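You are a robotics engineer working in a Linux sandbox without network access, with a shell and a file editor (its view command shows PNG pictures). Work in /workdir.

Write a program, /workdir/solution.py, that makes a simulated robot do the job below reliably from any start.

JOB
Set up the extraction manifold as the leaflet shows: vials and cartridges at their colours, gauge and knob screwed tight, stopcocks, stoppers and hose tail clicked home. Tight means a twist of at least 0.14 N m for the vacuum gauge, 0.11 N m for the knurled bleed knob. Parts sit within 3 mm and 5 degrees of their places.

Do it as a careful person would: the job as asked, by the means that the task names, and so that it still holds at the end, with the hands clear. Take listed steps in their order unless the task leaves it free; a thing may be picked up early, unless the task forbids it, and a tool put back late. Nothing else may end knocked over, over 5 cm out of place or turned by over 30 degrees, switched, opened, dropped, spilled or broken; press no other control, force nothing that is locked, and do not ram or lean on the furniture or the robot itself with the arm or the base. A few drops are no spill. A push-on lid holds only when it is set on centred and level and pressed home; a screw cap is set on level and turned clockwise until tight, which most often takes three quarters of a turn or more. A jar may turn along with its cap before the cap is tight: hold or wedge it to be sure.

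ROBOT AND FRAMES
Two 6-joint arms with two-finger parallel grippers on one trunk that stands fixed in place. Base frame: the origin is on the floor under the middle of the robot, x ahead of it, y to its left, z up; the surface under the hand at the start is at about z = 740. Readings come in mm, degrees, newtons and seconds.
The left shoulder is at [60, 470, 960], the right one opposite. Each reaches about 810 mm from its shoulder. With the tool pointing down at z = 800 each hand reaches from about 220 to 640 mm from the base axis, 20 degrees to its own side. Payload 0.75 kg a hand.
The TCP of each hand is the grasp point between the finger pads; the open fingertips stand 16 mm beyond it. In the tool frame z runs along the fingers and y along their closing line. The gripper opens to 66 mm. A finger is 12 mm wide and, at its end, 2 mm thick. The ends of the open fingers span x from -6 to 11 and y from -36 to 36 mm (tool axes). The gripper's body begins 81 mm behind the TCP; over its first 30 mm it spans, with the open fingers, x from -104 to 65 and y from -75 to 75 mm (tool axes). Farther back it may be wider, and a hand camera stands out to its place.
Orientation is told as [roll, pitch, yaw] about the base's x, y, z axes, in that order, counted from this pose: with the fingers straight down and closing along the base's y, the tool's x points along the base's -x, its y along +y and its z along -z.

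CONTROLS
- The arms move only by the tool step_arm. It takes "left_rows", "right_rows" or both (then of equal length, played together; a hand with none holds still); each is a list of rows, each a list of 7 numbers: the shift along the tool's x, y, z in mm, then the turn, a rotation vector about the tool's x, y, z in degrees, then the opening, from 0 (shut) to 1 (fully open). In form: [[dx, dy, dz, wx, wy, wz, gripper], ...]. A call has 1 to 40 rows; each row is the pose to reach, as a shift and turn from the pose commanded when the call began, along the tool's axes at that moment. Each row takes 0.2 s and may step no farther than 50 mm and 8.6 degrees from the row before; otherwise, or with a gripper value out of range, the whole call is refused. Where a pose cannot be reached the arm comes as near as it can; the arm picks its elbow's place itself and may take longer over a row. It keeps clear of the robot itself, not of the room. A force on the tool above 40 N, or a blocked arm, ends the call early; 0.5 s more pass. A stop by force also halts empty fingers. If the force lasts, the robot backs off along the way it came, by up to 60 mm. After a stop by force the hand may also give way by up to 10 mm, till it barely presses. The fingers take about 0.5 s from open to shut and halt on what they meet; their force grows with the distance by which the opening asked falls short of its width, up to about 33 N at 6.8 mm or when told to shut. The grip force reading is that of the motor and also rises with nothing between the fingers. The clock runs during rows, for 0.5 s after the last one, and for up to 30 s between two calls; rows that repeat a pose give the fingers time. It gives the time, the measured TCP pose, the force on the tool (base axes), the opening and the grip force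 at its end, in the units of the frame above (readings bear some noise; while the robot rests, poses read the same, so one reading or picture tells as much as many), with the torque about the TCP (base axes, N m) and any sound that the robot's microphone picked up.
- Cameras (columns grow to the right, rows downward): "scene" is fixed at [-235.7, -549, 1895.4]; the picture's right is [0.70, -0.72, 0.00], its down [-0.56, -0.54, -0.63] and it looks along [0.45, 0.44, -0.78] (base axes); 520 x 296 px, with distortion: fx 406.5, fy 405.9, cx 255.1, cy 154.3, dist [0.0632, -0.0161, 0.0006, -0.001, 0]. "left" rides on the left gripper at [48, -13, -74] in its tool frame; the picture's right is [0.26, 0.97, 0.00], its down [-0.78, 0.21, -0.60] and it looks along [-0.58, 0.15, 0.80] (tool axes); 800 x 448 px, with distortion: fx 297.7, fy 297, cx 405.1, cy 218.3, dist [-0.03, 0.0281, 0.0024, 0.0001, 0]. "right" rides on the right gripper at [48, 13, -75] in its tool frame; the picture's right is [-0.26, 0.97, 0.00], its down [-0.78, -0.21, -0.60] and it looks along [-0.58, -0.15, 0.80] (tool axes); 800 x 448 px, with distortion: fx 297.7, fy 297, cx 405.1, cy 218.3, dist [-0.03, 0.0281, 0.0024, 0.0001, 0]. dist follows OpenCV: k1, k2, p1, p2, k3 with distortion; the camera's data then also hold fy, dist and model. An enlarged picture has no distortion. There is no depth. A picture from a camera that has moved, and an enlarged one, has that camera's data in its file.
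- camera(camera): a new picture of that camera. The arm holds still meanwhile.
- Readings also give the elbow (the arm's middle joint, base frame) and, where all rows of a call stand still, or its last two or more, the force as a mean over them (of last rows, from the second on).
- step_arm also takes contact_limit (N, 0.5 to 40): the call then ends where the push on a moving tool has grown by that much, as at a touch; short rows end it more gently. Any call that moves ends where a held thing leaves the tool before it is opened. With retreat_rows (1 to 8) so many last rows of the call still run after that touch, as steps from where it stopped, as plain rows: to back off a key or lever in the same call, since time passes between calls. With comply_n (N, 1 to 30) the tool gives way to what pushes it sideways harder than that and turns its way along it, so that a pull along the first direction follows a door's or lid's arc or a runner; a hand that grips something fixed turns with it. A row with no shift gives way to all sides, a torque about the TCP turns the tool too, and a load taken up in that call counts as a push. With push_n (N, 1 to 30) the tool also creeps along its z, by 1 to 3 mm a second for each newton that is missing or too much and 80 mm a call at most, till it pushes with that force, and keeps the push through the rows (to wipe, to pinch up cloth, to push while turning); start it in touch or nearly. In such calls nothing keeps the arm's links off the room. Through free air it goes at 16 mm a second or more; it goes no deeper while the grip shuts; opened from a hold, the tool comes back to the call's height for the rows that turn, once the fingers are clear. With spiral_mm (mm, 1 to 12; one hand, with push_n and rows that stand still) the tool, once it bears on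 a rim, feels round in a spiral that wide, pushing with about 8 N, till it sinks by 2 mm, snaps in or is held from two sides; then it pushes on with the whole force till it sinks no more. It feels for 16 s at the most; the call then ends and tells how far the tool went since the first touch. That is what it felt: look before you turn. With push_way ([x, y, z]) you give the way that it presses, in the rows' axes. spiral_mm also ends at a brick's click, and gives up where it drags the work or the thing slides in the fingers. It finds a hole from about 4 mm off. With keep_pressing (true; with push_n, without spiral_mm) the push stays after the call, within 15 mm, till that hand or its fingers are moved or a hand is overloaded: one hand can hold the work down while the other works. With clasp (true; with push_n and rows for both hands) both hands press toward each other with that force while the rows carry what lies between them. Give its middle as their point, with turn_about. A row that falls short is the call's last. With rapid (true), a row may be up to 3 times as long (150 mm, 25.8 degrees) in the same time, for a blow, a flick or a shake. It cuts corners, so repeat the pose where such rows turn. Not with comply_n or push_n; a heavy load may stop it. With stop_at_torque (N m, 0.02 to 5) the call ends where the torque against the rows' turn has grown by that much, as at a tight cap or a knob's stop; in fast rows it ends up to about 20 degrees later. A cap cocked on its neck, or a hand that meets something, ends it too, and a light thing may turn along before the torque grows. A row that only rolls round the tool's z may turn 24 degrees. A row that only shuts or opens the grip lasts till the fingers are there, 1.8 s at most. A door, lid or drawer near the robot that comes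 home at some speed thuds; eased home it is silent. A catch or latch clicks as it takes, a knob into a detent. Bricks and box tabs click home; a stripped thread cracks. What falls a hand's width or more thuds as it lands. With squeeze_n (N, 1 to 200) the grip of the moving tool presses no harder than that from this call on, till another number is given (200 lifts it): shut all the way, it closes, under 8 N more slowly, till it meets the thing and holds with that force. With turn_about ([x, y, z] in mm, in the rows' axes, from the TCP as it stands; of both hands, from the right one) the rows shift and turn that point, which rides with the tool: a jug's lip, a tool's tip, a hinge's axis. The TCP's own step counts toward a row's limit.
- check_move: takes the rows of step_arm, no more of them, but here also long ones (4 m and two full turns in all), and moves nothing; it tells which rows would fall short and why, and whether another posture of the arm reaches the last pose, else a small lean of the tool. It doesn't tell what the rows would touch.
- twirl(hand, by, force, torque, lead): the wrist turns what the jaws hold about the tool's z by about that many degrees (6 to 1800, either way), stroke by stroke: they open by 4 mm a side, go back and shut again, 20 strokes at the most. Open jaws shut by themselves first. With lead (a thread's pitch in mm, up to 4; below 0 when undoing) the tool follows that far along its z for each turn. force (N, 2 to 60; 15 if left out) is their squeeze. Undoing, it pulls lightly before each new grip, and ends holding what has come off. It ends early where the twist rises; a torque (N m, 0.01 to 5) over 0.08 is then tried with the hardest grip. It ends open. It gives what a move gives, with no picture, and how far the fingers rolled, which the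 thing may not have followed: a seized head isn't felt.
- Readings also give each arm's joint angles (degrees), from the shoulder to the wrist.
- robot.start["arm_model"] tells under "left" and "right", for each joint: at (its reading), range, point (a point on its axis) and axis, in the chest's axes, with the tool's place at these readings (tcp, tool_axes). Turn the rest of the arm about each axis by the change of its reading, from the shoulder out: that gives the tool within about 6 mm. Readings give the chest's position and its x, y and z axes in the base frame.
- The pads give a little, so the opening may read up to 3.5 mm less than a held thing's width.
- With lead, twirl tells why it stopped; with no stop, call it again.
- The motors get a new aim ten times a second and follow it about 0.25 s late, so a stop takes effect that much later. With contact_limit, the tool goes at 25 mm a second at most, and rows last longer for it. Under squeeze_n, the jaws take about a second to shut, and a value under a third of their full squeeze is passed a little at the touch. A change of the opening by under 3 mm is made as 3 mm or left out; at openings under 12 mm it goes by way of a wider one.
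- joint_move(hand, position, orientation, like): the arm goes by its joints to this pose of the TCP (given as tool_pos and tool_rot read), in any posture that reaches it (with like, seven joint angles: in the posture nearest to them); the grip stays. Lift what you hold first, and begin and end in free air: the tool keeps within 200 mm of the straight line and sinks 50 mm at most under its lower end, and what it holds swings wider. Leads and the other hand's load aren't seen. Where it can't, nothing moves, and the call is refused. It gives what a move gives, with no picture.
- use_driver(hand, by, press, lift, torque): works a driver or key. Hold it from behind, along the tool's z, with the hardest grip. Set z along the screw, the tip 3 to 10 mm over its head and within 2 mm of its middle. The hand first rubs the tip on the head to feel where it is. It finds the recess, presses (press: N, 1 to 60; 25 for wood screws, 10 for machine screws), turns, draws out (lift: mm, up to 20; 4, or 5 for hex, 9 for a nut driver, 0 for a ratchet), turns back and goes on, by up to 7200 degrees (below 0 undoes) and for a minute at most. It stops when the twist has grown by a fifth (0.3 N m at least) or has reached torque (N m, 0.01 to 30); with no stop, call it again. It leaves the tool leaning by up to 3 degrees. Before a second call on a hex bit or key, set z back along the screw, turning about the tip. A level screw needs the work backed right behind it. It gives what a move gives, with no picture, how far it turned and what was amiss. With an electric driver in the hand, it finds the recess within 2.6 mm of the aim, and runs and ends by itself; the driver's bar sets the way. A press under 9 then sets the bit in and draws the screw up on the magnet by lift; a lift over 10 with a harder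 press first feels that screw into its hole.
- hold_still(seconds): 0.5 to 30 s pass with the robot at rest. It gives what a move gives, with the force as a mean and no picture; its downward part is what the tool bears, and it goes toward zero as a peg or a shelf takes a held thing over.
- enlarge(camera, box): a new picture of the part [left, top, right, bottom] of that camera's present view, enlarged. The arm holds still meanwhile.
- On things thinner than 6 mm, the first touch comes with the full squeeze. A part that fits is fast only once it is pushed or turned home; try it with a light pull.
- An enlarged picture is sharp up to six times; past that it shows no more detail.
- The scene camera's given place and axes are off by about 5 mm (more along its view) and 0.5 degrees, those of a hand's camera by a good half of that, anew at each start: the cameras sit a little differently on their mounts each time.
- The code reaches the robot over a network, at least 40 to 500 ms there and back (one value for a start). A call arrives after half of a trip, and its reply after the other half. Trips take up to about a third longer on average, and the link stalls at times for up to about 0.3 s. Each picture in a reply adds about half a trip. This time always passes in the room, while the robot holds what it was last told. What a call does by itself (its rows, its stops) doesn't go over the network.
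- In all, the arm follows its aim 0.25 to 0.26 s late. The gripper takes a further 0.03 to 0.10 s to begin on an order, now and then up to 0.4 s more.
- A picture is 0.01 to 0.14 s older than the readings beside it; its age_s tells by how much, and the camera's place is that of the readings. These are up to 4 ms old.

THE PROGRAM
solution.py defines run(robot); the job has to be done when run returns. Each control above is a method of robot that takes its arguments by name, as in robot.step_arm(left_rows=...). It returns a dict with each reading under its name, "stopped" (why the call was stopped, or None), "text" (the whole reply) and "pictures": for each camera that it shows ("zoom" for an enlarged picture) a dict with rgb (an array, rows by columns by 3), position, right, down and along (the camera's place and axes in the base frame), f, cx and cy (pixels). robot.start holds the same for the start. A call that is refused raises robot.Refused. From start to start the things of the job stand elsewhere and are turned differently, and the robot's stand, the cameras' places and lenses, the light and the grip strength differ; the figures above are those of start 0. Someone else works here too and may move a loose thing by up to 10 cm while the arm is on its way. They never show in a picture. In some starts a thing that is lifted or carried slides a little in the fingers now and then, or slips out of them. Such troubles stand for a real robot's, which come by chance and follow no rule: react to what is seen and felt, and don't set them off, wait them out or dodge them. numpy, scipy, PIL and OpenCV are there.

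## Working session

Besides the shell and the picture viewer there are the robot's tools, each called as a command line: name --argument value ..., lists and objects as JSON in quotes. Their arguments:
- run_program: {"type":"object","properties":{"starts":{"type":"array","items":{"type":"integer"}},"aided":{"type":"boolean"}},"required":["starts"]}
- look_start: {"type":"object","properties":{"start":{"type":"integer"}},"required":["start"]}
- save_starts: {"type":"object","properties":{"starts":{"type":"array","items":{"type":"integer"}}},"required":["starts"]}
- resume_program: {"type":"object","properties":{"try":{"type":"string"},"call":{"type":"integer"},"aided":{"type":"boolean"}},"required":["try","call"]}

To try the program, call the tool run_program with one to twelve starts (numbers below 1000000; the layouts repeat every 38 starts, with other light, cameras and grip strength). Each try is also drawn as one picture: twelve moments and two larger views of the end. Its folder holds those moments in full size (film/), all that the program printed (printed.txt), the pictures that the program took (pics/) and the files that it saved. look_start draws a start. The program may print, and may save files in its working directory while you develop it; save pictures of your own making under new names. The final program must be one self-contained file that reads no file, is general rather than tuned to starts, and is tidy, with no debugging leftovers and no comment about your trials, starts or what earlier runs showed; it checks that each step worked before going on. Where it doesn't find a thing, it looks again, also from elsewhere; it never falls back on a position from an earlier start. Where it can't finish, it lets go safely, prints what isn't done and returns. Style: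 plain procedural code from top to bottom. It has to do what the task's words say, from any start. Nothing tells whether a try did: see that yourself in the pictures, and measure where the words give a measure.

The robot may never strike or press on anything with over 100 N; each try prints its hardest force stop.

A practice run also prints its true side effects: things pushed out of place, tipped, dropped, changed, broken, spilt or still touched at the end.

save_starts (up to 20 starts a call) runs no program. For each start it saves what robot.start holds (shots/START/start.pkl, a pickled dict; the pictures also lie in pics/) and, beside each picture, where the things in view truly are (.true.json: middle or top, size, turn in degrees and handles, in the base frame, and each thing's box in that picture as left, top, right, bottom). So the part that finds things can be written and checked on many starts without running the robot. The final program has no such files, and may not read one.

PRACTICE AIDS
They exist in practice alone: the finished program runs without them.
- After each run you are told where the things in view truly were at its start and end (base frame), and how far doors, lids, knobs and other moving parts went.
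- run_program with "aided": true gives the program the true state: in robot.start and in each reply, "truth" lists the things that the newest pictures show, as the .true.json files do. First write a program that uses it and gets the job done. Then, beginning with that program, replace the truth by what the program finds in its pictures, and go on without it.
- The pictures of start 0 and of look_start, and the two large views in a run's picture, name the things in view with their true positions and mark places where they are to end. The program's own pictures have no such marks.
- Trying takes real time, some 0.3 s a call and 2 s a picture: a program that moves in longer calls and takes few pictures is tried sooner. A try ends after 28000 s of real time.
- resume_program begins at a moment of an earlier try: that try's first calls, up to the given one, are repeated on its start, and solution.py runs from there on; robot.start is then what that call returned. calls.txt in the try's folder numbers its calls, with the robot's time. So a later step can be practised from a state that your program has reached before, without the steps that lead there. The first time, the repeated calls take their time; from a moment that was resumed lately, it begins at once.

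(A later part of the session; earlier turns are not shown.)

```bash
cd /workdir && cat src/50_find.py src/60_move.py
```

```text
# ------------------------------------------------------------------ finding things

BENCH = np.array([[150., -560.], [850., 950.]])


def material_map(view, stuff):
    """For each pixel, how much it looks like a material, from 1 to 255; 0 where the fingers are."""
    if stuff not in view.maps:
        likeness, k, smooth = S.likeness[view.hand], STUFF[stuff], cv2.blur(view.rgb, (3, 3))
        if stuff == "clear":
            contrast = cv2.morphologyEx(smooth[..., 1], cv2.MORPH_GRADIENT, np.ones((5, 5), np.uint8))
            looks = np.clip((contrast * np.float32(S.gain[view.hand][1]) - 10) * 10, 0, 255).astype(np.uint8)
        elif stuff in ("table", "ground"):
            looks = likeness[k][colour_codes(smooth)]
        else:
            looks = cv2.subtract(likeness[k], likeness[AROUND[k]]).ravel()[colour_codes(smooth)]
        view.maps[stuff] = np.maximum(looks, 1) * (view.hidden == 0)
    return view.maps[stuff]


def slant(view, z, corner, cell, size):
    """For each spot of a level map, the sine of the angle at which the view looks down on it, from the vertical."""
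    x, y, height = np.float32(camera_of(view)[:3, 3] - [*corner, z])
    aside = (cell * np.arange(size[0], dtype="f") - x) ** 2 + ((cell * np.arange(size[1], dtype="f") - y) ** 2)[:, None]
    return np.sqrt(aside / (aside + height ** 2))


def layer_map(views, stuff, z, corner, cell, size):
    """A map of the level plane at height z: how much each spot looks like the material, over the views that see it."""
    total, seen = np.zeros(size[::-1], np.float32), np.zeros(size[::-1], np.float32)
    for view in views:
        plane = (inv(camera_of(view)) @ [[cell, 0, corner[0]], [0, cell, corner[1]], [0, 0, z], [0, 0, 1]])[:3]
        lens = np.array([[view.f, 0, view.centre[0]], [0, view.f, view.centre[1]], [0, 0, 1]])
        layer = cv2.warpPerspective(material_map(view, stuff), lens @ plane, size,
                                    flags=cv2.INTER_NEAREST | cv2.WARP_INVERSE_MAP)
        slope = plane[2].astype(np.float32)
        depth = slope[0] * np.arange(size[0], dtype="f") + (slope[1] * np.arange(size[1], dtype="f") + slope[2])[:, None]
        weight = ((layer > 0) & (depth > 40) & (depth < 800)) * np.minimum(np.float32(view.f) / np.maximum(depth, 40), 2)
        if stuff in COLOUR_PLACES and z > TABLE + 44:
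            weight *= .01 + slant(view, z, corner, cell, size) ** 4
        total += weight * layer
        seen += weight
    return total / (255 * (seen + .03)), seen


def vote(views, probes, region, cell, yaws, count, apart, allowed=None, maps=None):
    """The best places (x, y, yaw, score) for a pattern of probes: groups of material, weight, height and points."""
    margin = int(max(72, *[norm(np.array(p[3])).max() for p in probes]) / cell) + 2
    inner = np.ceil((region[1] - region[0]) / cell).astype(int)
    size, maps = tuple(int(n) for n in inner + 2 * margin), {} if maps is None else maps
    for stuff, _, z, _ in probes:
        if (stuff, z, size) not in maps:
            maps[stuff, z, size] = layer_map(views, stuff, z, region[0] - margin * cell, cell, size)[0]
    layers = [maps[stuff, z, size] * np.float32(weight / len(points)) for stuff, weight, z, points in probes]
    best, best_yaw = np.full(inner[::-1], -9., np.float32), np.zeros(inner[::-1], np.float32)
    for yaw in yaws:
        score = np.zeros_like(best)
        for layer, probe in zip(layers, probes):
            for i, j in np.rint(np.array(probe[3]) @ about(2, yaw)[:2, :2].T / cell).astype(int) + margin:
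                score += layer[j:j + inner[1], i:i + inner[0]]
        best_yaw[score > best] = yaw
        np.maximum(best, score, out=best)
    if allowed is not None:
        best[~allowed] = -9
    places = []
    for _ in range(count):
        j, i = np.unravel_index(best.argmax(), best.shape)
        places.append((*(region[0] + cell * np.array([i, j])), float(best_yaw[j, i]), float(best[j, i])))
        cv2.circle(best, (int(i), int(j)), int(apart / cell), -9., -1)
    return places


def part_probes(kind, mode, height):
    """Points inside a resting part, by material and height, and a ring of bare ground around it."""
    shape = [p for p in SHAPES[kind] if p.solid and (p.stuff != "clear" or kind == "hose tail")]
    groups = {}
    for p in shape:
        core = np.linspace(p.low, p.high, 2 * int(1 + p.half[2] / 3) + 1)[1::2]
        across = np.r_[[[0, 0]], CIRCLE[::9] * .6 * p.half[0]] if p.half[0] > 7 else np.zeros((1, 2))
        for x, y, z in apply(mode.T, [(*(p.middle[:2] + at), z) for z in core for at in across]):
            if z > 0:
                groups.setdefault(p.stuff, {}).setdefault(round(z / 6) * 6 + height, []).append((x, y))
    if kind == "gauge" and mode.name == "upright":
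        groups = {"pale": {height + 36: CIRCLE[::6] * 14}, "black": {height + 24: CIRCLE[::3] * 21}}
    telling = "orange" if kind == "stopcock" else next(iter(groups))
    weights = {stuff: 1 if len(groups) == 1 else .8 if stuff == telling else .3 for stuff in groups}
    probes = [(stuff, weights[stuff] * len(points) / sum(map(len, layers.values())), z, np.array(points))
              for stuff, layers in groups.items() for z, points in layers.items()]
    X = apply(mode.T, np.vstack([p.points for p in shape]))
    ring = CIRCLE[::3] * ((X.max(0) - X.min(0))[:2] / 2 + 9) + (X.max(0) + X.min(0))[:2] / 2
    return probes + [("ground", .4, height, ring)] + [(stuff, -weight, round(X[:, 2].mean() / 6) * 6 + height, ring * 1.15)
                                                      for stuff, weight in weights.items()]


def within(thing, spots, margin):
    """Which spots (... x 2) lie over a thing, or within the margin of it."""
    X = np.vstack([p.points for p in thing.shape])
    X = X @ (level(0, 0, 0, -yaw_of(thing.T)) @ thing.T)[:3, :3].T
    local = (spots - thing.T[:2, 3]) @ about(2, yaw_of(thing.T))[:2, :2]
    return ((local > X.min(0)[:2] - margin) & (local < X.max(0)[:2] + margin)).all(-1)


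def views_of(point, views, count, but=(), axis=np.zeros(3)):
    """The views that show a point best, across an axis and from directions as unlike as can be."""
    rated = []
    for view in views:
        camera = camera_of(view)
        X = apply(inv(camera), point)
        around = pixels(view, X + np.c_[CIRCLE[::6] * 12, np.zeros(6)])
        if X[2] > 50 and not look_up(view.hidden, around, 1).any():
            line = np.linspace(point, camera[:3, 3], 40)[3:]
            if all(distance_to(t, line).min() > 2 for t in S.things if not any(t is b for b in but)):
                sight = unit(point - camera[:3, 3])
                rated.append([min(view.f / norm(X), 5) ** .7 * (1.02 - dot(sight, axis) ** 2), sight, view])
    chosen, best = [], max([r[0] for r in rated], default=0)
    rated = [r for r in rated if r[0] > .25 * best]
    while rated and len(chosen) < count:
        _, sight, view = rated.pop(int(np.argmax([r[0] for r in rated])))
        chosen.append(view)
        for r in rated:
            r[0] *= min(1, .4 + angle_between(r[1], sight))
    return chosen


def agreement(view, T, shape):
    """How well the colours inside a shape's outline suit its materials, each of which counts alike."""
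    labels, outlines = paint(view, T, shape)
    v, u = np.nonzero(labels)
    shown = view.hidden[v, u] == 0
    stuffs = np.array([0] + [STUFF[o[0]] for o in outlines])[labels[v, u]][shown]
    codes = colour_codes(view.rgb[v, u][shown])
    marks = []
    for k in set(stuffs) - {STUFF["clear"]}:
        suited = suits(view.hand, codes[stuffs == k], k, STUFF["ground"])
        if list(STUFF)[k] in COLOUR_PLACES:  # a label may hide a part of the band
            suited = np.sort(suited)[len(suited) // 3:]
        marks.append((min(1, 4 * (stuffs == k).mean()), suited.mean()))
    return sum(w * m for w, m in marks) / sum(w for w, _ in marks) if marks else .6


def fit_part(kind, T, views, place=(6, 6, 2), angle=(4, 4, 15)):
    """Fits a part to views, and rates the fit from 0 to 1."""
    cameras = [camera_of(v) for v in views]
    middle = shift(0, 0, HEIGHT[kind] / 2)
    lever = np.eye(6)
    lever[:3, 3:] = np.cross(np.eye(3), middle[:3, 3]).T * -1
    scale = max(v.f / norm(apply(T, middle[:3, 3]) - C[:3, 3]) for v, C in zip(views, cameras))
    first = np.clip(np.max(place) * scale, 4, 40)
    reaches = np.geomspace(first, 2, 2 + int(np.log2(first / 2)))
    fit = fit_shape(views, cameras, SHAPES[kind], T, lever @ spread(T, place, angle) @ lever.T, reaches, .5)
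    colours = np.mean([agreement(v, inv(C) @ fit.T, SHAPES[kind]) for v, C in zip(views, cameras)])
    fit.rating = fit.share * np.clip(.4 + colours, 0, 1)
    fit.colours = colours
    return fit


def supports(region, everywhere):
    """The levels that a part may rest on in a region: height, whether it has holes, its extent, and a test of spots."""
    plates = [t for t in S.things if t.kind in PLATES or t.kind == "leaflet"]
    tops = {"tray": TRAY_TOP, **({"cover": COVER_TOP, "chamber": BLOCK_TOP} if everywhere else {})}
    levels = [(TABLE, False, region, lambda spots: ~np.any([within(t, spots, 0) for t in plates], 0))]
    for t in plates:
        low, high = bounds(t)
        extent = np.array([np.maximum(low[:2] - 4, region[0]), np.minimum(high[:2] + 4, region[1])])
        if t.kind in tops and (extent[1] > extent[0] + 4).all():
            levels.append((t.T[2, 3] + tops[t.kind], t.kind == "tray", extent, lambda spots, t=t: within(t, spots, 2)))
    return levels


def seek_part(kind, views, region, but=(), everywhere=False, tries=5, maps=None):
    """Fits of a part to the views, best first, at places that no other known part takes."""
    others = [t for t in S.things if t.kind in RESTS and not any(t is b for b in but)]
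    guesses, maps = [], {} if maps is None else maps
    for height, holed, extent, over in supports(region, everywhere):
        spots = np.indices(np.ceil((extent[1] - extent[0]) / 2).astype(int)).T * 2 + extent[0]
        allowed = over(spots) & ~np.any([np.zeros(spots.shape[:2], bool), *[within(t, spots, 3) for t in others]], 0)
        for mode in RESTS[kind]:
            if holed or not mode.sunk:
                yaws = [0] if mode.round else np.arange(24) * 15 * DEG
                for x, y, yaw, score in vote(views, part_probes(kind, mode, height), extent, 2, yaws, PART_COUNTS[kind] + 2, 20, allowed, maps):
                    guesses.append((score, mode, height, x, y, yaw))
    places, fits = [], []
    for score, mode, height, x, y, yaw in sorted(guesses, key=lambda g: -g[0]):
        first = next((p for p in places if np.hypot(p[0] - x, p[1] - y) < 20), None)
        if first is None and len(places) < tries:
            first = x, y, score
            places.append(first)
        if first is None or score < max(.45, first[2] - .3):
            continue
        start = level(x, y, height, yaw) @ mode.T
        shown = views_of(apply(start, [0, 0, HEIGHT[kind] / 2]), views, 3, but, start[:3, 2] * (HEIGHT[kind] > 50))
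        for half_turn in (0,) if mode.round or family(kind) not in ("hose tail", "stopper", "knob") else (0, np.pi):
            if shown:
                start = level(x, y, height, yaw + half_turn) @ mode.T
                fit = fit_part(kind, start, shown)
                fit.rating *= np.exp(-(angle_between(fit.T[2, :3], start[2, :3]) / .4) ** 2)
                fit.rating *= .85 if mode.name == "inverted" else 1
                fit.mode, fit.height, fit.score, fit.views = mode, height, score, shown
                fits.append(fit)
    return sorted(fits, key=lambda f: -f.rating)


# ------------------------------------------------------------------ driving the arms

JOINT_LOW = np.array([-100, -95, 10, -165, 16, -168]) * DEG
JOINT_HIGH = np.array([100, 64, 170, 165, 120, 168]) * DEG
SAG = np.array([0, -.2, -.1, -.7, -.27, -1]) * DEG          # per N m of weight
FRICTION = np.array([.17, .55, .15, .12, .22, .18]) * DEG   # how far a joint trails its aim
LOAD_FRICTION = np.array([0, .09, .1, 0, 0, 0]) * DEG
GIVE = np.array([.35, .32, .11, 1., .35, 2.]) * DEG         # per N m that the tool exerts


def call(control, **arguments):
    reply = getattr(S.robot, control)(**arguments)
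    take_readings(reply)
    return reply


def take_readings(reply):
    for hand in HANDS:
        S.q[hand], S.width[hand] = joint_reading(reply, hand), float(reply[hand + "_width"])


def tool(hand):
    return true_tool(hand, S.q[hand])


def joints_for(hand, T):
    """What the joints must read for the tool to be truly at T; NaN where out of reach."""
    q = backward(hand, T)
    return q - joint_errors(hand, q - S.errors[hand][:6])


def leeway(q):
    """How far (radians) the joints are from their limits and from a stretched elbow; below 0 if out of reach."""
    return np.nan_to_num(np.minimum(q - JOINT_LOW, JOINT_HIGH - q).min(-1), nan=-1.)


def lag(hand, q):
    """By how much the aim leads each joint against its weight, and by how much more to make it move."""
    torque, load = weight_torque(hand, q), S.load[hand] * 9.81 * down_torque(hand, q)
    trim = S.trim[hand]
    return SAG * torque - GIVE * load + trim.mean(0), FRICTION + LOAD_FRICTION * abs(torque + load) + (trim[1] - trim[0]) / 2


def down_torque(hand, q, point=np.zeros(3)):
    """The joints' torques (N m) for one newton downward at a point of the tool."""
    points, axes, T = chain(hand, q)
    return .001 * np.cross(apply(T, point)[..., None, :] - points, axes)[..., 2]


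def rows_for(hand, aims):
    """The rows of one call for as many of the aims as fit into it, and the aim of each row."""
    origin, last, played, rows = forward(hand, S.aim[hand]), S.aim[hand], [], [np.zeros(6)]
    for aim in aims:
        step = (gap(origin, forward(hand, aim)) - rows[-1]) / [49, 49, 49, 8.4 * DEG, 8.4 * DEG, 8.4 * DEG]
        parts = np.linspace(last, aim, 2 + int(max(norm(step[:3]), norm(step[3:])) * 1.02))[1:]
        if played and (len(rows) + len(parts) > 41 or norm(rows[-1][3:]) > 110 * DEG):
            break
        rows += list(gap(origin, forward(hand, parts)))
        played.append(len(parts))
        last = aim
    return np.array(rows[1:]) / [1, 1, 1, DEG, DEG, DEG], played


def send(hand, aims, openings=None, **options):
    """Plays aims for the joints, as a rule one a row, in as many calls as it takes."""
    openings = np.broadcast_to(S.opening[hand] if openings is None else openings, len(aims))
    while True:
        rows, played = rows_for(hand, aims)
        done = len(played)
        rows = np.c_[rows, np.repeat(np.clip(openings[:done] / FULL_OPENING, 0, 1), played)]
        reply = call("step_arm", **{hand + "_rows": rows.round(4).tolist()}, **options)
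        S.aim[hand], S.opening[hand] = aims[done - 1], float(openings[done - 1])
        if "out of reach" in reply["text"]:
            reply["stopped"] = reply["stopped"] or "out of reach"
        if reply["stopped"]:
            S.aim[hand] = S.q[hand] + lag(hand, S.q[hand])[0]
        aims, openings = aims[done:], openings[done:]
        if reply["stopped"] or len(aims) == 0:
            return reply


def in_steps(hand, waypoints, stride, twist):
    """Joint angles along waypoints, so that no step is longer than stride (mm) or turns more than twist (degrees)."""
    dense = np.vstack([np.linspace(a, b, 24, endpoint=False) for a, b in zip(waypoints[:-1], waypoints[1:])] + [waypoints[-1]])
    T = forward(hand, dense)
    steps = gap(T[:-1], T[1:])
    effort = np.max([norm(steps[:, :3]) / stride, norm(steps[:, 3:]) / DEG / twist, abs(np.diff(dense, axis=0)).max(1) / DEG / twist / 1.2], 0)
    way = np.r_[0, np.cumsum(effort + 1e-9)]
    marks = [0.]
    while marks[-1] < way[-1]:
        marks.append(marks[-1] + min(1., .3 + .35 * (len(marks) - 1), .2 + .45 * (way[-1] - marks[-1])))
    marks = np.array(marks[1:]) * way[-1] / marks[-1]
    return np.stack([np.interp(marks, way, dense[:, j]) for j in range(6)], 1)


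def headings(start, path):
    """For each step of a path, which way each joint last had to move: -1, 0 or 1."""
    way, ways = np.zeros(6), []
    for q in path:
        moves = abs(q - start) > FRICTION / 8
        way, start = np.where(moves, np.sign(q - start), way), np.where(moves, q, start)
        ways.append(way)
    return np.array(ways)


def follow(hand, waypoints, stride=42., twist=7., dwell=2, opening=None, learn=True, **options):
    """Takes the joints through waypoints, leading each by its lag, and leaves them at rest in the last."""
    path = in_steps(hand, np.vstack([S.q[hand], waypoints]), stride, twist)
    way = headings(S.q[hand], path)
    sag, friction = lag(hand, path)
    aims = path + sag + way * friction
    reply = send(hand, np.vstack([aims] + [aims[-1]] * dwell + [path[-1] + sag[-1]]), opening, **options)
    if learn and dwell > 1 and not reply["stopped"]:
        short = np.clip(path[-1] - S.q[hand], -FRICTION, FRICTION) * (way[-1] == [[-1], [1]])
        S.trim[hand] = np.clip(S.trim[hand] + .7 * short, -2 * FRICTION, 2 * FRICTION)
    return reply


def line_to(hand, T):
    """Waypoints that take the tool to T in a straight line."""
    way = gap(tool(hand), T)
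    shares = np.linspace(0, 1, 2 + int(max(norm(way[:3]) / 12, norm(way[3:]) / (8 * DEG))))[1:]
    q = joints_for(hand, tool(hand) @ nudge(shares[:, None] * way))
    if not np.isfinite(q).all() or abs(np.diff(np.vstack([S.q[hand], q]), axis=0)).max() > 60 * DEG:
        raise Trouble(f"the {hand} arm cannot go straight there")
    return q


def glide(hand, T, stride=10., **options):
    reply = follow(hand, line_to(hand, T), stride, 4., **options)
    if reply["stopped"]:
        raise Trouble(f"the {hand} hand was stopped: {reply['stopped']}")
    return reply


def resync(hand):
    """Gives the arm an absolute aim again, where it stands in free air."""
    S.aim[hand] = S.q[hand] + lag(hand, S.q[hand])[0]
    T = forward(hand, S.aim[hand])
    angles = Rotation.from_matrix(T[:3, :3] @ TOOL_DOWN).as_euler("xyz", degrees=True)
    try:
        call("joint_move", hand=hand, position=T[:3, 3].tolist(), orientation=angles.tolist(),
             like=np.insert(S.aim[hand] / joint_signs(hand), 2, 0).tolist())
    except S.robot.Refused:
        pass


def arrive(hand, T, within=.5, point=np.zeros(3), tries=6):
    """Corrects the joints till a point of the tool is where the tool's pose T has it."""
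    for _ in range(tries):
        miss = apply(T, point) - apply(tool(hand), point)
        note("  arrive", miss)
        if norm(miss * [1, 1, .5]) < within:
            break
        glide(hand, T, dwell=3)


def bear_down(hand, T, force, point=np.zeros(3), rows=5, dwell=3, **options):
    """Aims the tool at T, and beyond that by as much as makes a point of it press straight down with this force."""
    path = np.linspace(S.q[hand], joints_for(hand, T), rows + 1)[1:]
    if not np.isfinite(path).all():
        raise Trouble(f"the {hand} arm cannot reach there")
    sag, friction = lag(hand, path)
    sinking = joints_for(hand, shift(0, 0, -1) @ T) - path[-1]
    aims = path + sag + np.tanh(sinking / (.02 * DEG)) * friction + force * GIVE * down_torque(hand, path, point)
    aims = S.aim[hand] + (aims[-1] - S.aim[hand]) * np.linspace(0, 1, rows + 1)[1:, None]
    return send(hand, np.vstack([aims] + [aims[-1]] * dwell), **options)


def ease(hand, opening=None, rows=3, **options):
    """Lets the arm stand without pushing, and then sets the fingers."""
    aim = S.q[hand] + lag(hand, S.q[hand])[0]
    first = 2 if abs(aim - S.aim[hand]).max() > .8 * DEG else 0
    openings = [S.opening[hand]] * first + [S.opening[hand] if opening is None else opening] * rows
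    return send(hand, np.array([aim] * len(openings)), np.array(openings), **options)
```

```bash
cd /workdir && cat src/65_room.py src/70_survey.py
```

```text
# ------------------------------------------------------------------ keeping clear

FAR, TIP_BALLS = 60., 64
HAND_BODY = np.array([*[(x, y, -97, 17) for x in (-14, 18) for y in range(-60, 61, 20)],
                      *[(x, y, z, 19) for x in (-45, -68, -91) for y in (-10, 10) for z in (-100, -130)],
                      (48, -13, -82, 17), (48, 13, -82, 17), (30, 0, -110, 22),
                      (0, 0, -130, 42), (0, 0, -165, 42), (0, 0, -200, 38)], float)
STAND = Record(T=np.eye(4), shape=[block(600, 1400, 0, 835, (-115, 0)),
                                   *[block(300, 200, 835, 915, (10, y)) for y in (-470, 470)],
                                   *[drum(None, (70, 915), (70, 1000), at=(60, y)) for y in (-470, 470)]])
WALL = Record(T=np.eye(4), shape=[block(200, 3000, 0, 1300, (980, 0))])


@lru_cache(64)
def hand_balls(width):
    """Balls (x, y, z, radius) that cover the gripper, in the tool's frame."""
    balls = []
    for z in (16.5, 11, 4, -4, -13, -24, -36, -46, -57, -68, -79):
        x0, x1, y0, y1 = (np.interp(-z, [-16.5, 38, 46, 57, 68, 80], sizes) for sizes in (
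            [-2.7, -21.3, -24, -26, -28, -28], [7.2, 18, 26, 34, 28, 26], [0, 5, 6, 6, 6, 6], [1.7, 25.7, 28, 31, 33, 33]))
        section = lattice(x1 - x0, y1 - y0, 3 if z > -10 else 4, 2, ((x0 + x1) / 2, (width + y0 + y1) / 2))
        balls += [(x, side * y, z, 0) for x, y in section for side in (-1, 1)]
    return np.vstack([balls, HAND_BODY])


def thing_balls(thing):
    """Balls that cover a thing, in its own frame."""
    balls = []
    for p in thing.shape:
        if p.solid and p.round:
            radius = min(p.half[0], p.half[2] + 3)
            rim = CIRCLE[::6] * (p.half[0] - radius) if p.half[0] > radius + 1 else np.zeros((1, 2))
            balls += [(*(p.middle[:2] + at), z, radius) for at in rim for z in np.linspace(p.low, p.high, 2 + int(p.half[2] / 8))]
        elif p.solid:
            outline = lattice(*2 * p.half[:2], *(2 + p.half[:2] // 8).astype(int), p.middle[:2], rim=True)
            balls += [(*at, z, 0) for at in outline for z in (p.low, p.high)]
    return np.array(balls)


def distance_to(thing, X):
    """Signed distance from points (n x 3) to a thing."""
    X = apply(inv(thing.T), X).astype(np.float32)
    least = np.full(len(X), 1e3, np.float32)
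    for p in thing.shape:
        if p.solid:
            x, y, z = abs(X - p.middle.astype(np.float32)).T
            if p.round:
                flat = np.hypot(x, y) - p.half[0]
            else:
                x, y = x - p.half[0], y - p.half[1]
                flat = np.hypot(x.clip(0), y.clip(0)) + np.maximum(x, y).clip(None, 0)
            z = z - p.half[2]
            least = np.minimum(least, np.hypot(flat.clip(0), z.clip(0)) + np.maximum(flat, z).clip(None, 0))
    return least


def bounds(thing):
    least, most = np.min([p.least for p in thing.shape], 0), np.max([p.most for p in thing.shape], 0)
    middle, half = apply(thing.T, (least + most) / 2), abs(thing.T[:3, :3]) @ (most - least) / 2
    return middle - half, middle + half


def clearance(X, radii, things, floor=TABLE):
    """For each set of balls (n x m x 3), its least distance from the things and the table, up to FAR."""
    radii = np.broadcast_to(np.float32(radii), X.shape[1])
    X = np.ascontiguousarray(np.moveaxis(X, 2, 0), np.float32)
    lowest, highest = (X - radii).min(2).T, (X + radii).max(2).T
    least = np.minimum(lowest[:, 2] - floor, FAR)
    for thing in things:
        low, high = np.float32(bounds(thing))
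        sets = np.flatnonzero(np.maximum(low - highest, lowest - high).max(1) < least)
        Y = X[:, sets]
        apart = (abs(Y - (low + high)[:, None, None] / 2) - (high - low)[:, None, None] / 2).max(0) - radii
        near = apart < least[sets, None]
        if near.any():
            apart[~near] = FAR
            apart[near] = distance_to(thing, Y[:, near].T) - radii[near.nonzero()[1]]
            least[sets] = np.minimum(least[sets], apart.min(1))
    return least


def obstacles(*but):
    held = [h.thing for h in S.held.values() if h]
    return [t for t in [STAND, WALL, *S.unknown, *S.things] if not any(t is b for b in [*but, *held])]


def arm_balls(hand, q, width=None, laden=True):
    """Balls that cover the forearm, the hand and what it holds: their middles (n x m x 3) and radii."""
    balls = hand_balls(S.width[hand] if width is None else width)
    held = S.held[hand]
    if held and laden:
        own = thing_balls(held.thing)
        balls = np.vstack([balls, np.c_[apply(held.grip, own[:, :3]), own[:, 3]]])
    points, _, T = chain(hand, q + joint_errors(hand, q))
    share = np.linspace(0, .85, 6)[:, None]
    forearm = points[:, 2:3] * (1 - share) + points[:, 3:4] * share
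    return np.concatenate([apply(T, balls[:, :3]), forearm], 1), np.r_[balls[:, 3], np.full(6, 36.)]


def room_at(hand, q, but=(), width=None, laden=True, split=False):
    """How much room the arm has at each of the joint angles q (n x 6); if split, the fingertips and the rest."""
    X, radii = arm_balls(hand, q, width, laden)
    things = obstacles(*but)
    tips, room = clearance(X[:, :TIP_BALLS], 0, things), clearance(X[:, TIP_BALLS:], radii[TIP_BALLS:], things)
    X, radii = X[:, ::4], radii[::4]
    points = chain(hand, q)[0]
    upper, offset = (points[:, 2] - points[:, 1])[:, None], X[:, :-2] - points[:, 1:2]
    share = np.clip(dot(offset, upper) / dot(upper, upper), 0, 1)[..., None]
    room = np.minimum(room, (norm(offset - share * upper) - radii[:-2]).min(1) - 45)
    Y, others = arm_balls(OTHER[hand], S.q[OTHER[hand]][None])
    Y, others = Y[0, ::5], others[::5]
    if not split and (np.maximum(Y.min(0) - X.max((0, 1)), X.min((0, 1)) - Y.max(0)) < 200).all():
        apart = np.sqrt(np.maximum(dot(X, X)[..., None] + dot(Y, Y) - 2 * X @ Y.T, 0)) - radii[:, None] - others
        room = np.minimum(room, apart.min((1, 2)) - 40)
    return (tips, room) if split else np.minimum(tips, room)


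def raised(hand, q, height):
    """Joint angles with the tool up to so much higher, drawn in toward the shoulder where it must be."""
    T = forward(hand, q)
    inward = unit((SHOULDER[hand] - T[:3, 3]) * [1, 1, 0])
    for up, back in ((1, 0), (1, .3), (1, .6), (.6, .6), (.3, .6)):
        higher = backward(hand, shift(*height * (up * EZ + back * inward)) @ T)
        if leeway(higher) > 0:
            return higher
    return q


def find_way(hand, goal, margin=22.):
    """Waypoints through free air from where the arm is to the goal."""
    start = S.q[hand]
    ends = room_at(hand, np.array([start, goal]))
    tips = forward(hand, np.array([start, goal]))[:, :3, 3]

    def free(a, b):
        q = np.linspace(a, b, 3 + int(abs(b - a) @ [20, 20, 16, 9, 9, 5]))
        need = np.minimum(margin, (ends - 2.5 + .2 * norm(forward(hand, q)[:, None, :3, 3] - tips)).min(1))
        return (room_at(hand, q) >= need).all()

    if free(start, goal):
        return [goal]
    for height in (50, 110, 180, 260):
        first, last = raised(hand, start, height), raised(hand, goal, height)
        for way in ([start, first, goal], [start, last, goal], [start, first, last, goal]):
            if all(free(a, b) for a, b in zip(way[:-1], way[1:])):
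                return way[1:]
    trees = [[[start]], [[goal]]]
    for turn_number in range(400):
        tree, other = trees[turn_number % 2], trees[1 - turn_number % 2]
        lure = np.clip((start + goal) / 2 + S.random.normal(size=6) * [.5, .5, .4, .5, .5, .9] - [0, .3, 0, 0, 0, 0], JOINT_LOW, JOINT_HIGH)
        branch = min(tree, key=lambda b: norm(b[-1] - lure))
        step = branch[-1] + (lure - branch[-1]) * min(1, S.random.uniform(.15, .8) / norm(lure - branch[-1]))
        if free(branch[-1], step):
            tree.append(branch + [step])
            meeting = min(other, key=lambda b: norm(b[-1] - step))
            if free(step, meeting[-1]):
                way = tree[-1] + meeting[::-1]
                return (way[::-1] if turn_number % 2 else way)[1:]
    raise Trouble(f"no free way for the {hand} arm")


def travel(hand, goal, **pace):
    if leeway(goal) < -3 * DEG:
        raise Trouble(f"out of the {hand} arm's reach")
    reply = follow(hand, np.array(find_way(hand, goal)), **pace)
    if reply["stopped"]:
        resync(hand)
        raise Trouble(f"the {hand} arm was stopped on its way: {reply['stopped']}")


# ------------------------------------------------------------------ looking about

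CLEAR_RAY = unit([0, -.42, 1])  # a line of sight, in the camera's frame, that passes well over the fingertips


def take_view(hand, point=None, zoom=1.):
    """A new picture from a hand's camera, enlarged about a point if one is given."""
    if point is None:
        picture = S.robot.camera(camera=hand)["pictures"][hand]
    else:
        plain = S.lens[hand]
        size = np.array([800, 448]) / zoom
        middle = pixels(plain, apply(inv(tool(hand) @ mount(hand)), point))
        corner = np.clip(middle - size / 2, 0, [800, 448] - size)
        picture = S.robot.enlarge(camera=hand, box=np.r_[corner, corner + size].astype(int).tolist())["pictures"]["zoom"]
    q = backward_near(hand, picture_pose(picture) @ inv(S.given_mount[hand]), S.q[hand])
    return make_view(hand, picture, q if np.isfinite(q).all() else S.q[hand], S.width[hand])


def viewpoints(hand, point, distances, steepest=50, count=500, but=()):
    """Joint angles from which the camera has a free sight of a point, and the directions that it looks in."""
    slant = steepest * DEG * np.sqrt(S.random.uniform(0, 1, count))
    R = (about(2, S.random.uniform(-np.pi, np.pi, count)) @ about(1, slant) @ about(2, S.random.uniform(-np.pi, np.pi, count))
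         @ TOOL_DOWN @ swing(mount(hand)[:3, :3] @ CLEAR_RAY, EZ))
    sight = R @ mount(hand)[:3, :3] @ CLEAR_RAY
    eye = point - sight * S.random.uniform(*distances, count)[:, None]
    q = joints_for(hand, pose(R, eye - R @ mount(hand)[:3, 3]))
    good = np.flatnonzero((leeway(q) > 4 * DEG) & (abs(q[:, 3]) < 110 * DEG))
    if len(good):
        line = np.linspace(point - 25 * sight[good], eye[good], 30, axis=1)
        good = good[(room_at(hand, q[good]) > 30) & (clearance(line, 0, obstacles(*S.unknown, *but)) > 4)]
    return q[good], sight[good]


def effort(hand, q):
    return (abs(q - S.q[hand]) * [2, 2, 1.5, 1, 1, .7]).max(-1)


def view_point(hand, point, distances, zoom, unlike=(), steepest=50, but=(), best=0):
    """Looks at a point from a handy place, in a direction unlike those given. None if the arm can't."""
    q, sight = viewpoints(hand, point, distances, steepest, but=but)
    if len(q) == 0:
        return None
    cost = effort(hand, q) + (5 if best else 1.5) * abs(angle_between(sight, -EZ) - best * DEG)
    for earlier in unlike:
        cost = cost + 8 * np.maximum(40 * DEG - angle_between(sight, earlier), 0)
    travel(hand, q[cost.argmin()], dwell=1)
    view = take_view(hand, point if zoom > 1 else None, zoom)
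    view.sight = sight[cost.argmin()]
    return view


def table_gain(views):
    """The factors that turn the table's colour in these views into the usual one."""
    colours = []
    for view in views:
        spots = np.c_[lattice(300, 700, 30, 60, (430, 250 * SIDE[view.hand])), np.full(1800, TABLE)]
        uv = pixels(view, apply(inv(camera_of(view)), spots))
        colours.append(sample(view.rgb, uv)[look_up(view.hidden, uv, 1) == 0] + 1.)
    colours = np.vstack(colours)
    colours = colours[colours.sum(1) > np.percentile(colours.sum(1), 35)]
    blueness = colours[:, 2] / colours[:, 0]
    return TABLE_TINT / np.median(colours[blueness > np.percentile(blueness, 45)], 0)


def sight_fingers(hand):
    """Tells from the open fingertips how the camera sits on the hand."""
    view = take_view(hand, apply(tool(hand), [2, 0, 12]), 2.6)
    view.hidden = view.blank
    blades = [finger(side, view.width)[0] for side in (-1, 1)]
    fit = fit_shape([view], [mount(hand)], blades, np.eye(4), spread(np.eye(4), 6, .3), (60, 30, 12, 6, 3, 2))
    if fit.share > .65:
        note_sighting(view, None, inv(mount(hand)) @ fit.T, fit.firmness)
        calibrate()
    return fit.share > .65


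def settle(plate, T, height=TABLE, exact=True):
    """Notes that a plate has come to rest in a new place."""
    plate.T = level(*T[:2, 3], height, yaw_of(T))
    plate.stay = Record(T=plate.T, height=height, slack=spread(plate.T, [100, 100, .3 if exact else 2], [.1, .1, 50] if exact else [1, 1, 50]))


def seek_plate(kind, view, region, height=TABLE):
    """The best fit of a plate to one view, or None."""
    camera = camera_of(view)
    probes = [(stuff, weight, z + height, points) for stuff, weight, z, points in PATTERNS[kind]]
    fits = []
    for x, y, yaw, score in vote([view], probes, region, 4, np.arange(72) * 5 * DEG, 2, 40):
        for half_turn in (0, np.pi) if kind == "tray" else (0,):
            if score > .7:
                T = level(x, y, height, yaw + half_turn)
                fits.append(fit_shape([view], [camera], SHAPES[kind], T, spread(T, [15, 15, 30], 4), (14, 9, 5, 3, 2)))
    others = [t for t in S.things if t.kind in PLATES and t.kind != kind and t.T[2, 3] > height - 30]
    fits = [f for f in fits if f.counts[0] > 50 and f.share > (.7 if kind in ("cover", "carrier") else .55)
            and abs(f.T[2, 3] - height) < 30 and all(norm(f.T[:2, 3] - t.T[:2, 3]) > 70 for t in others)]
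    return max(fits, key=lambda f: f.share * f.counts[0] ** .3, default=None)


def record(view, plate, fit):
    note_sighting(view, plate, inv(camera_of(view)) @ fit.T, fit.firmness)
    calibrate()
    for thing in S.things:
        if thing.kind in PLATES:
            thing.T = thing.stay.T


def sight_plate(view, plate):
    """Finds a known plate in a view and calibrates with it; tells whether it was seen."""
    wide = not S.calibrated
    fit = fit_shape([view], [camera_of(view)], plate.shape, plate.T, spread(plate.T, 12, 3), (20, 12, 6, 3, 2) if wide else (8, 4, 2))
    if fit.share < .55 and fit.counts[0] > 50:
        fit = seek_plate(plate.kind, view, plate.T[:2, 3] + [[-120], [120]], plate.stay.height) or fit
    seen = fit.share > .55 and fit.counts[0] > 50 and norm(gap(plate.T, fit.T)[3:]) < 9 * DEG
    if seen:
        record(view, plate, fit)
    note("sight", view.hand, plate.kind, fit.share, fit.counts[0], S.sightings[-1].misfit, gap(plate.T, fit.T) * [1, 1, 1, 57, 57, 57])
    return seen


def known(kind):
    return [t for t in S.things if t.kind == kind]


def middle_of(thing):
    return apply(thing.T, thing.shape[0].middle + [0, 0, thing.shape[0].half[2]] if thing.kind in PLATES else [0, 0, HEIGHT[thing.kind] / 2])


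def find_plates():
    """Overlooks the bench from high up till the four plates are found."""
    spots = {"left": [(420, 560), (430, 200), (600, 450), (300, 450), (480, 0), (450, 750)],
             "right": [(400, -200), (450, 50), (500, -350), (350, -80), (450, 200), (300, -300)]}
    for hand in HANDS:
        views = [view_point(hand, np.array([*spot, TABLE]), (430, 480), 1, steepest=25) for spot in spots[hand][:2]]
        learn_colours(hand, table_gain([v for v in views if v]))
        for spot in spots[hand]:
            if sight_fingers(hand):
                break
            view_point(hand, np.array([*spot, TABLE]), (300, 400), 1, steepest=25)
        S.views += [v for v in views if v]
    for attempt in range(12):
        for kind in PLATES:
            if not known(kind):
                fits = [(seek_plate(kind, v, BENCH), v) for v in S.views[-4 if attempt == 0 else -2:]]
                fits = [(fit, v) for fit, v in fits if fit]
                if fits:
                    fit, view = max(fits, key=lambda f: f[0].share * f[0].counts[0] ** .3)
                    plate = Record(kind=kind, name=kind, shape=SHAPES[kind], finder=view.hand)
                    settle(plate, fit.T)
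                    S.things.append(plate)
                    note("found", kind, attempt, view.hand, fit.share, fit.counts, fit.T[:3, 3], yaw_of(fit.T) / DEG)
                    record(view, plate, fit)
        if all(known(kind) for kind in PLATES):
            return
        for hand in HANDS:
            spot = spots[hand][(attempt + 2) % 6]
            S.views.append(view_point(hand, np.array([*spot, TABLE]), (330, 480), 1, steepest=30) or S.views[-1])
    raise Trouble("not found: " + ", ".join(kind for kind in PLATES if not known(kind)))


def calibrate_arm(hand, count):
    """Looks at the plates from many postures, each as unlike the earlier ones as can be."""
    plates = [t for t in S.things if t.kind in PLATES]
    choices = [(plate, q) for plate in plates
               for q in viewpoints(hand, middle_of(plate), (190, 300), 50, 400, [plate])[0][:80]]
    if not choices:
        return
    angles = np.array([q for _, q in choices]) * [1.5, 1.5, 1.5, 1, 1, .6]
    picks = [int(effort(hand, np.array([q for _, q in choices])).argmin())]
    while len(picks) < count:
        taken = np.array([sum(choices[k][0] is plate for k in picks) for plate, _ in choices])
        picks.append(int((norm(angles[:, None] - angles[picks]).min(1) / (1 + .3 * taken)).argmax()))
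    while picks:
        plate, q = choices[picks.pop(int(np.argmin([effort(hand, choices[k][1]) for k in picks])))]
        travel(hand, q, dwell=1)
        view = take_view(hand, middle_of(plate), 1.6)
        sight_plate(view, plate)
        S.views.append(view)


def recalibrate():
    """Goes through all views again, now that it is known well where each plate should show in them."""
    fingers = [s for s in S.sightings if not s.plate]
    plates = [t for t in S.things if t.kind in PLATES]

    def fits(plate, T, reaches):
        for view in S.views:
            camera = camera_of(view)
            X = apply(inv(camera), middle_of(plate))
            if 60 < X[2] < 450 and not look_up(view.hidden, pixels(view, X[None]), 1)[0]:
                yield view, fit_shape([view], [camera], plate.shape, T, spread(T, 8, 2), reaches)

    tray = known("tray")[0]
    settle(tray, max((tray.T, tray.T @ level(0, 0, 0, np.pi)), key=lambda T: sum(f.share for _, f in fits(tray, T, (8, 4, 2)))))
    for reaches in ((16, 9, 5, 3, 2), (6, 3, 2)):
        S.sightings = list(fingers)
        for plate in plates:
            for view, fit in fits(plate, plate.T, reaches):
                if fit.share > .63 and fit.counts[0] > 80:
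                    note_sighting(view, plate, inv(camera_of(view)) @ fit.T, fit.firmness)
        calibrate(5)
        for plate in plates:
            plate.T = plate.stay.T
        note("misfit", len(S.sightings), np.percentile([s.misfit for s in S.sightings], [50, 80, 100]))


PARKING = {hand: np.array([270., 560 * SIDE[hand], 1080]) for hand in HANDS}


def park(hand):
    travel(hand, joints_for(hand, pose(about(2, SIDE[hand] * .5) @ TOOL_DOWN, PARKING[hand])), dwell=0)


def begin(robot):
    start = robot.start
    S.__dict__.clear()
    S.robot, S.random = robot, np.random.default_rng(1)
    S.q, S.width, S.aim, S.gain, S.likeness = {}, {}, {}, {}, {}
    S.trim = {h: np.zeros((2, 6)) for h in HANDS}
    S.errors = {h: np.zeros(len(ARM_SLACK)) for h in HANDS}
    S.held, S.load = dict.fromkeys(HANDS), dict.fromkeys(HANDS, 0.)
    S.things, S.views, S.sightings, S.calibrated, S.grips = [], [], [], False, {}
    S.unknown = [Record(T=np.eye(4), shape=[block(700, 2000, 0, 875, (540, 0)), block(300, 1000, 0, 1025, (740, 150))])]
    take_readings(start)
    S.opening = dict.fromkeys(HANDS, FULL_OPENING)
    S.given_mount = {h: inv(tool_reading(start, h)) @ picture_pose(start["pictures"][h]) for h in HANDS}
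    S.lens = {h: Record(f=start["pictures"][h]["f"], centre=np.array([start["pictures"][h][c] for c in ("cx", "cy")])) for h in HANDS}
    for hand in HANDS:
        resync(hand)
    for hand in HANDS:
        park(hand)
```

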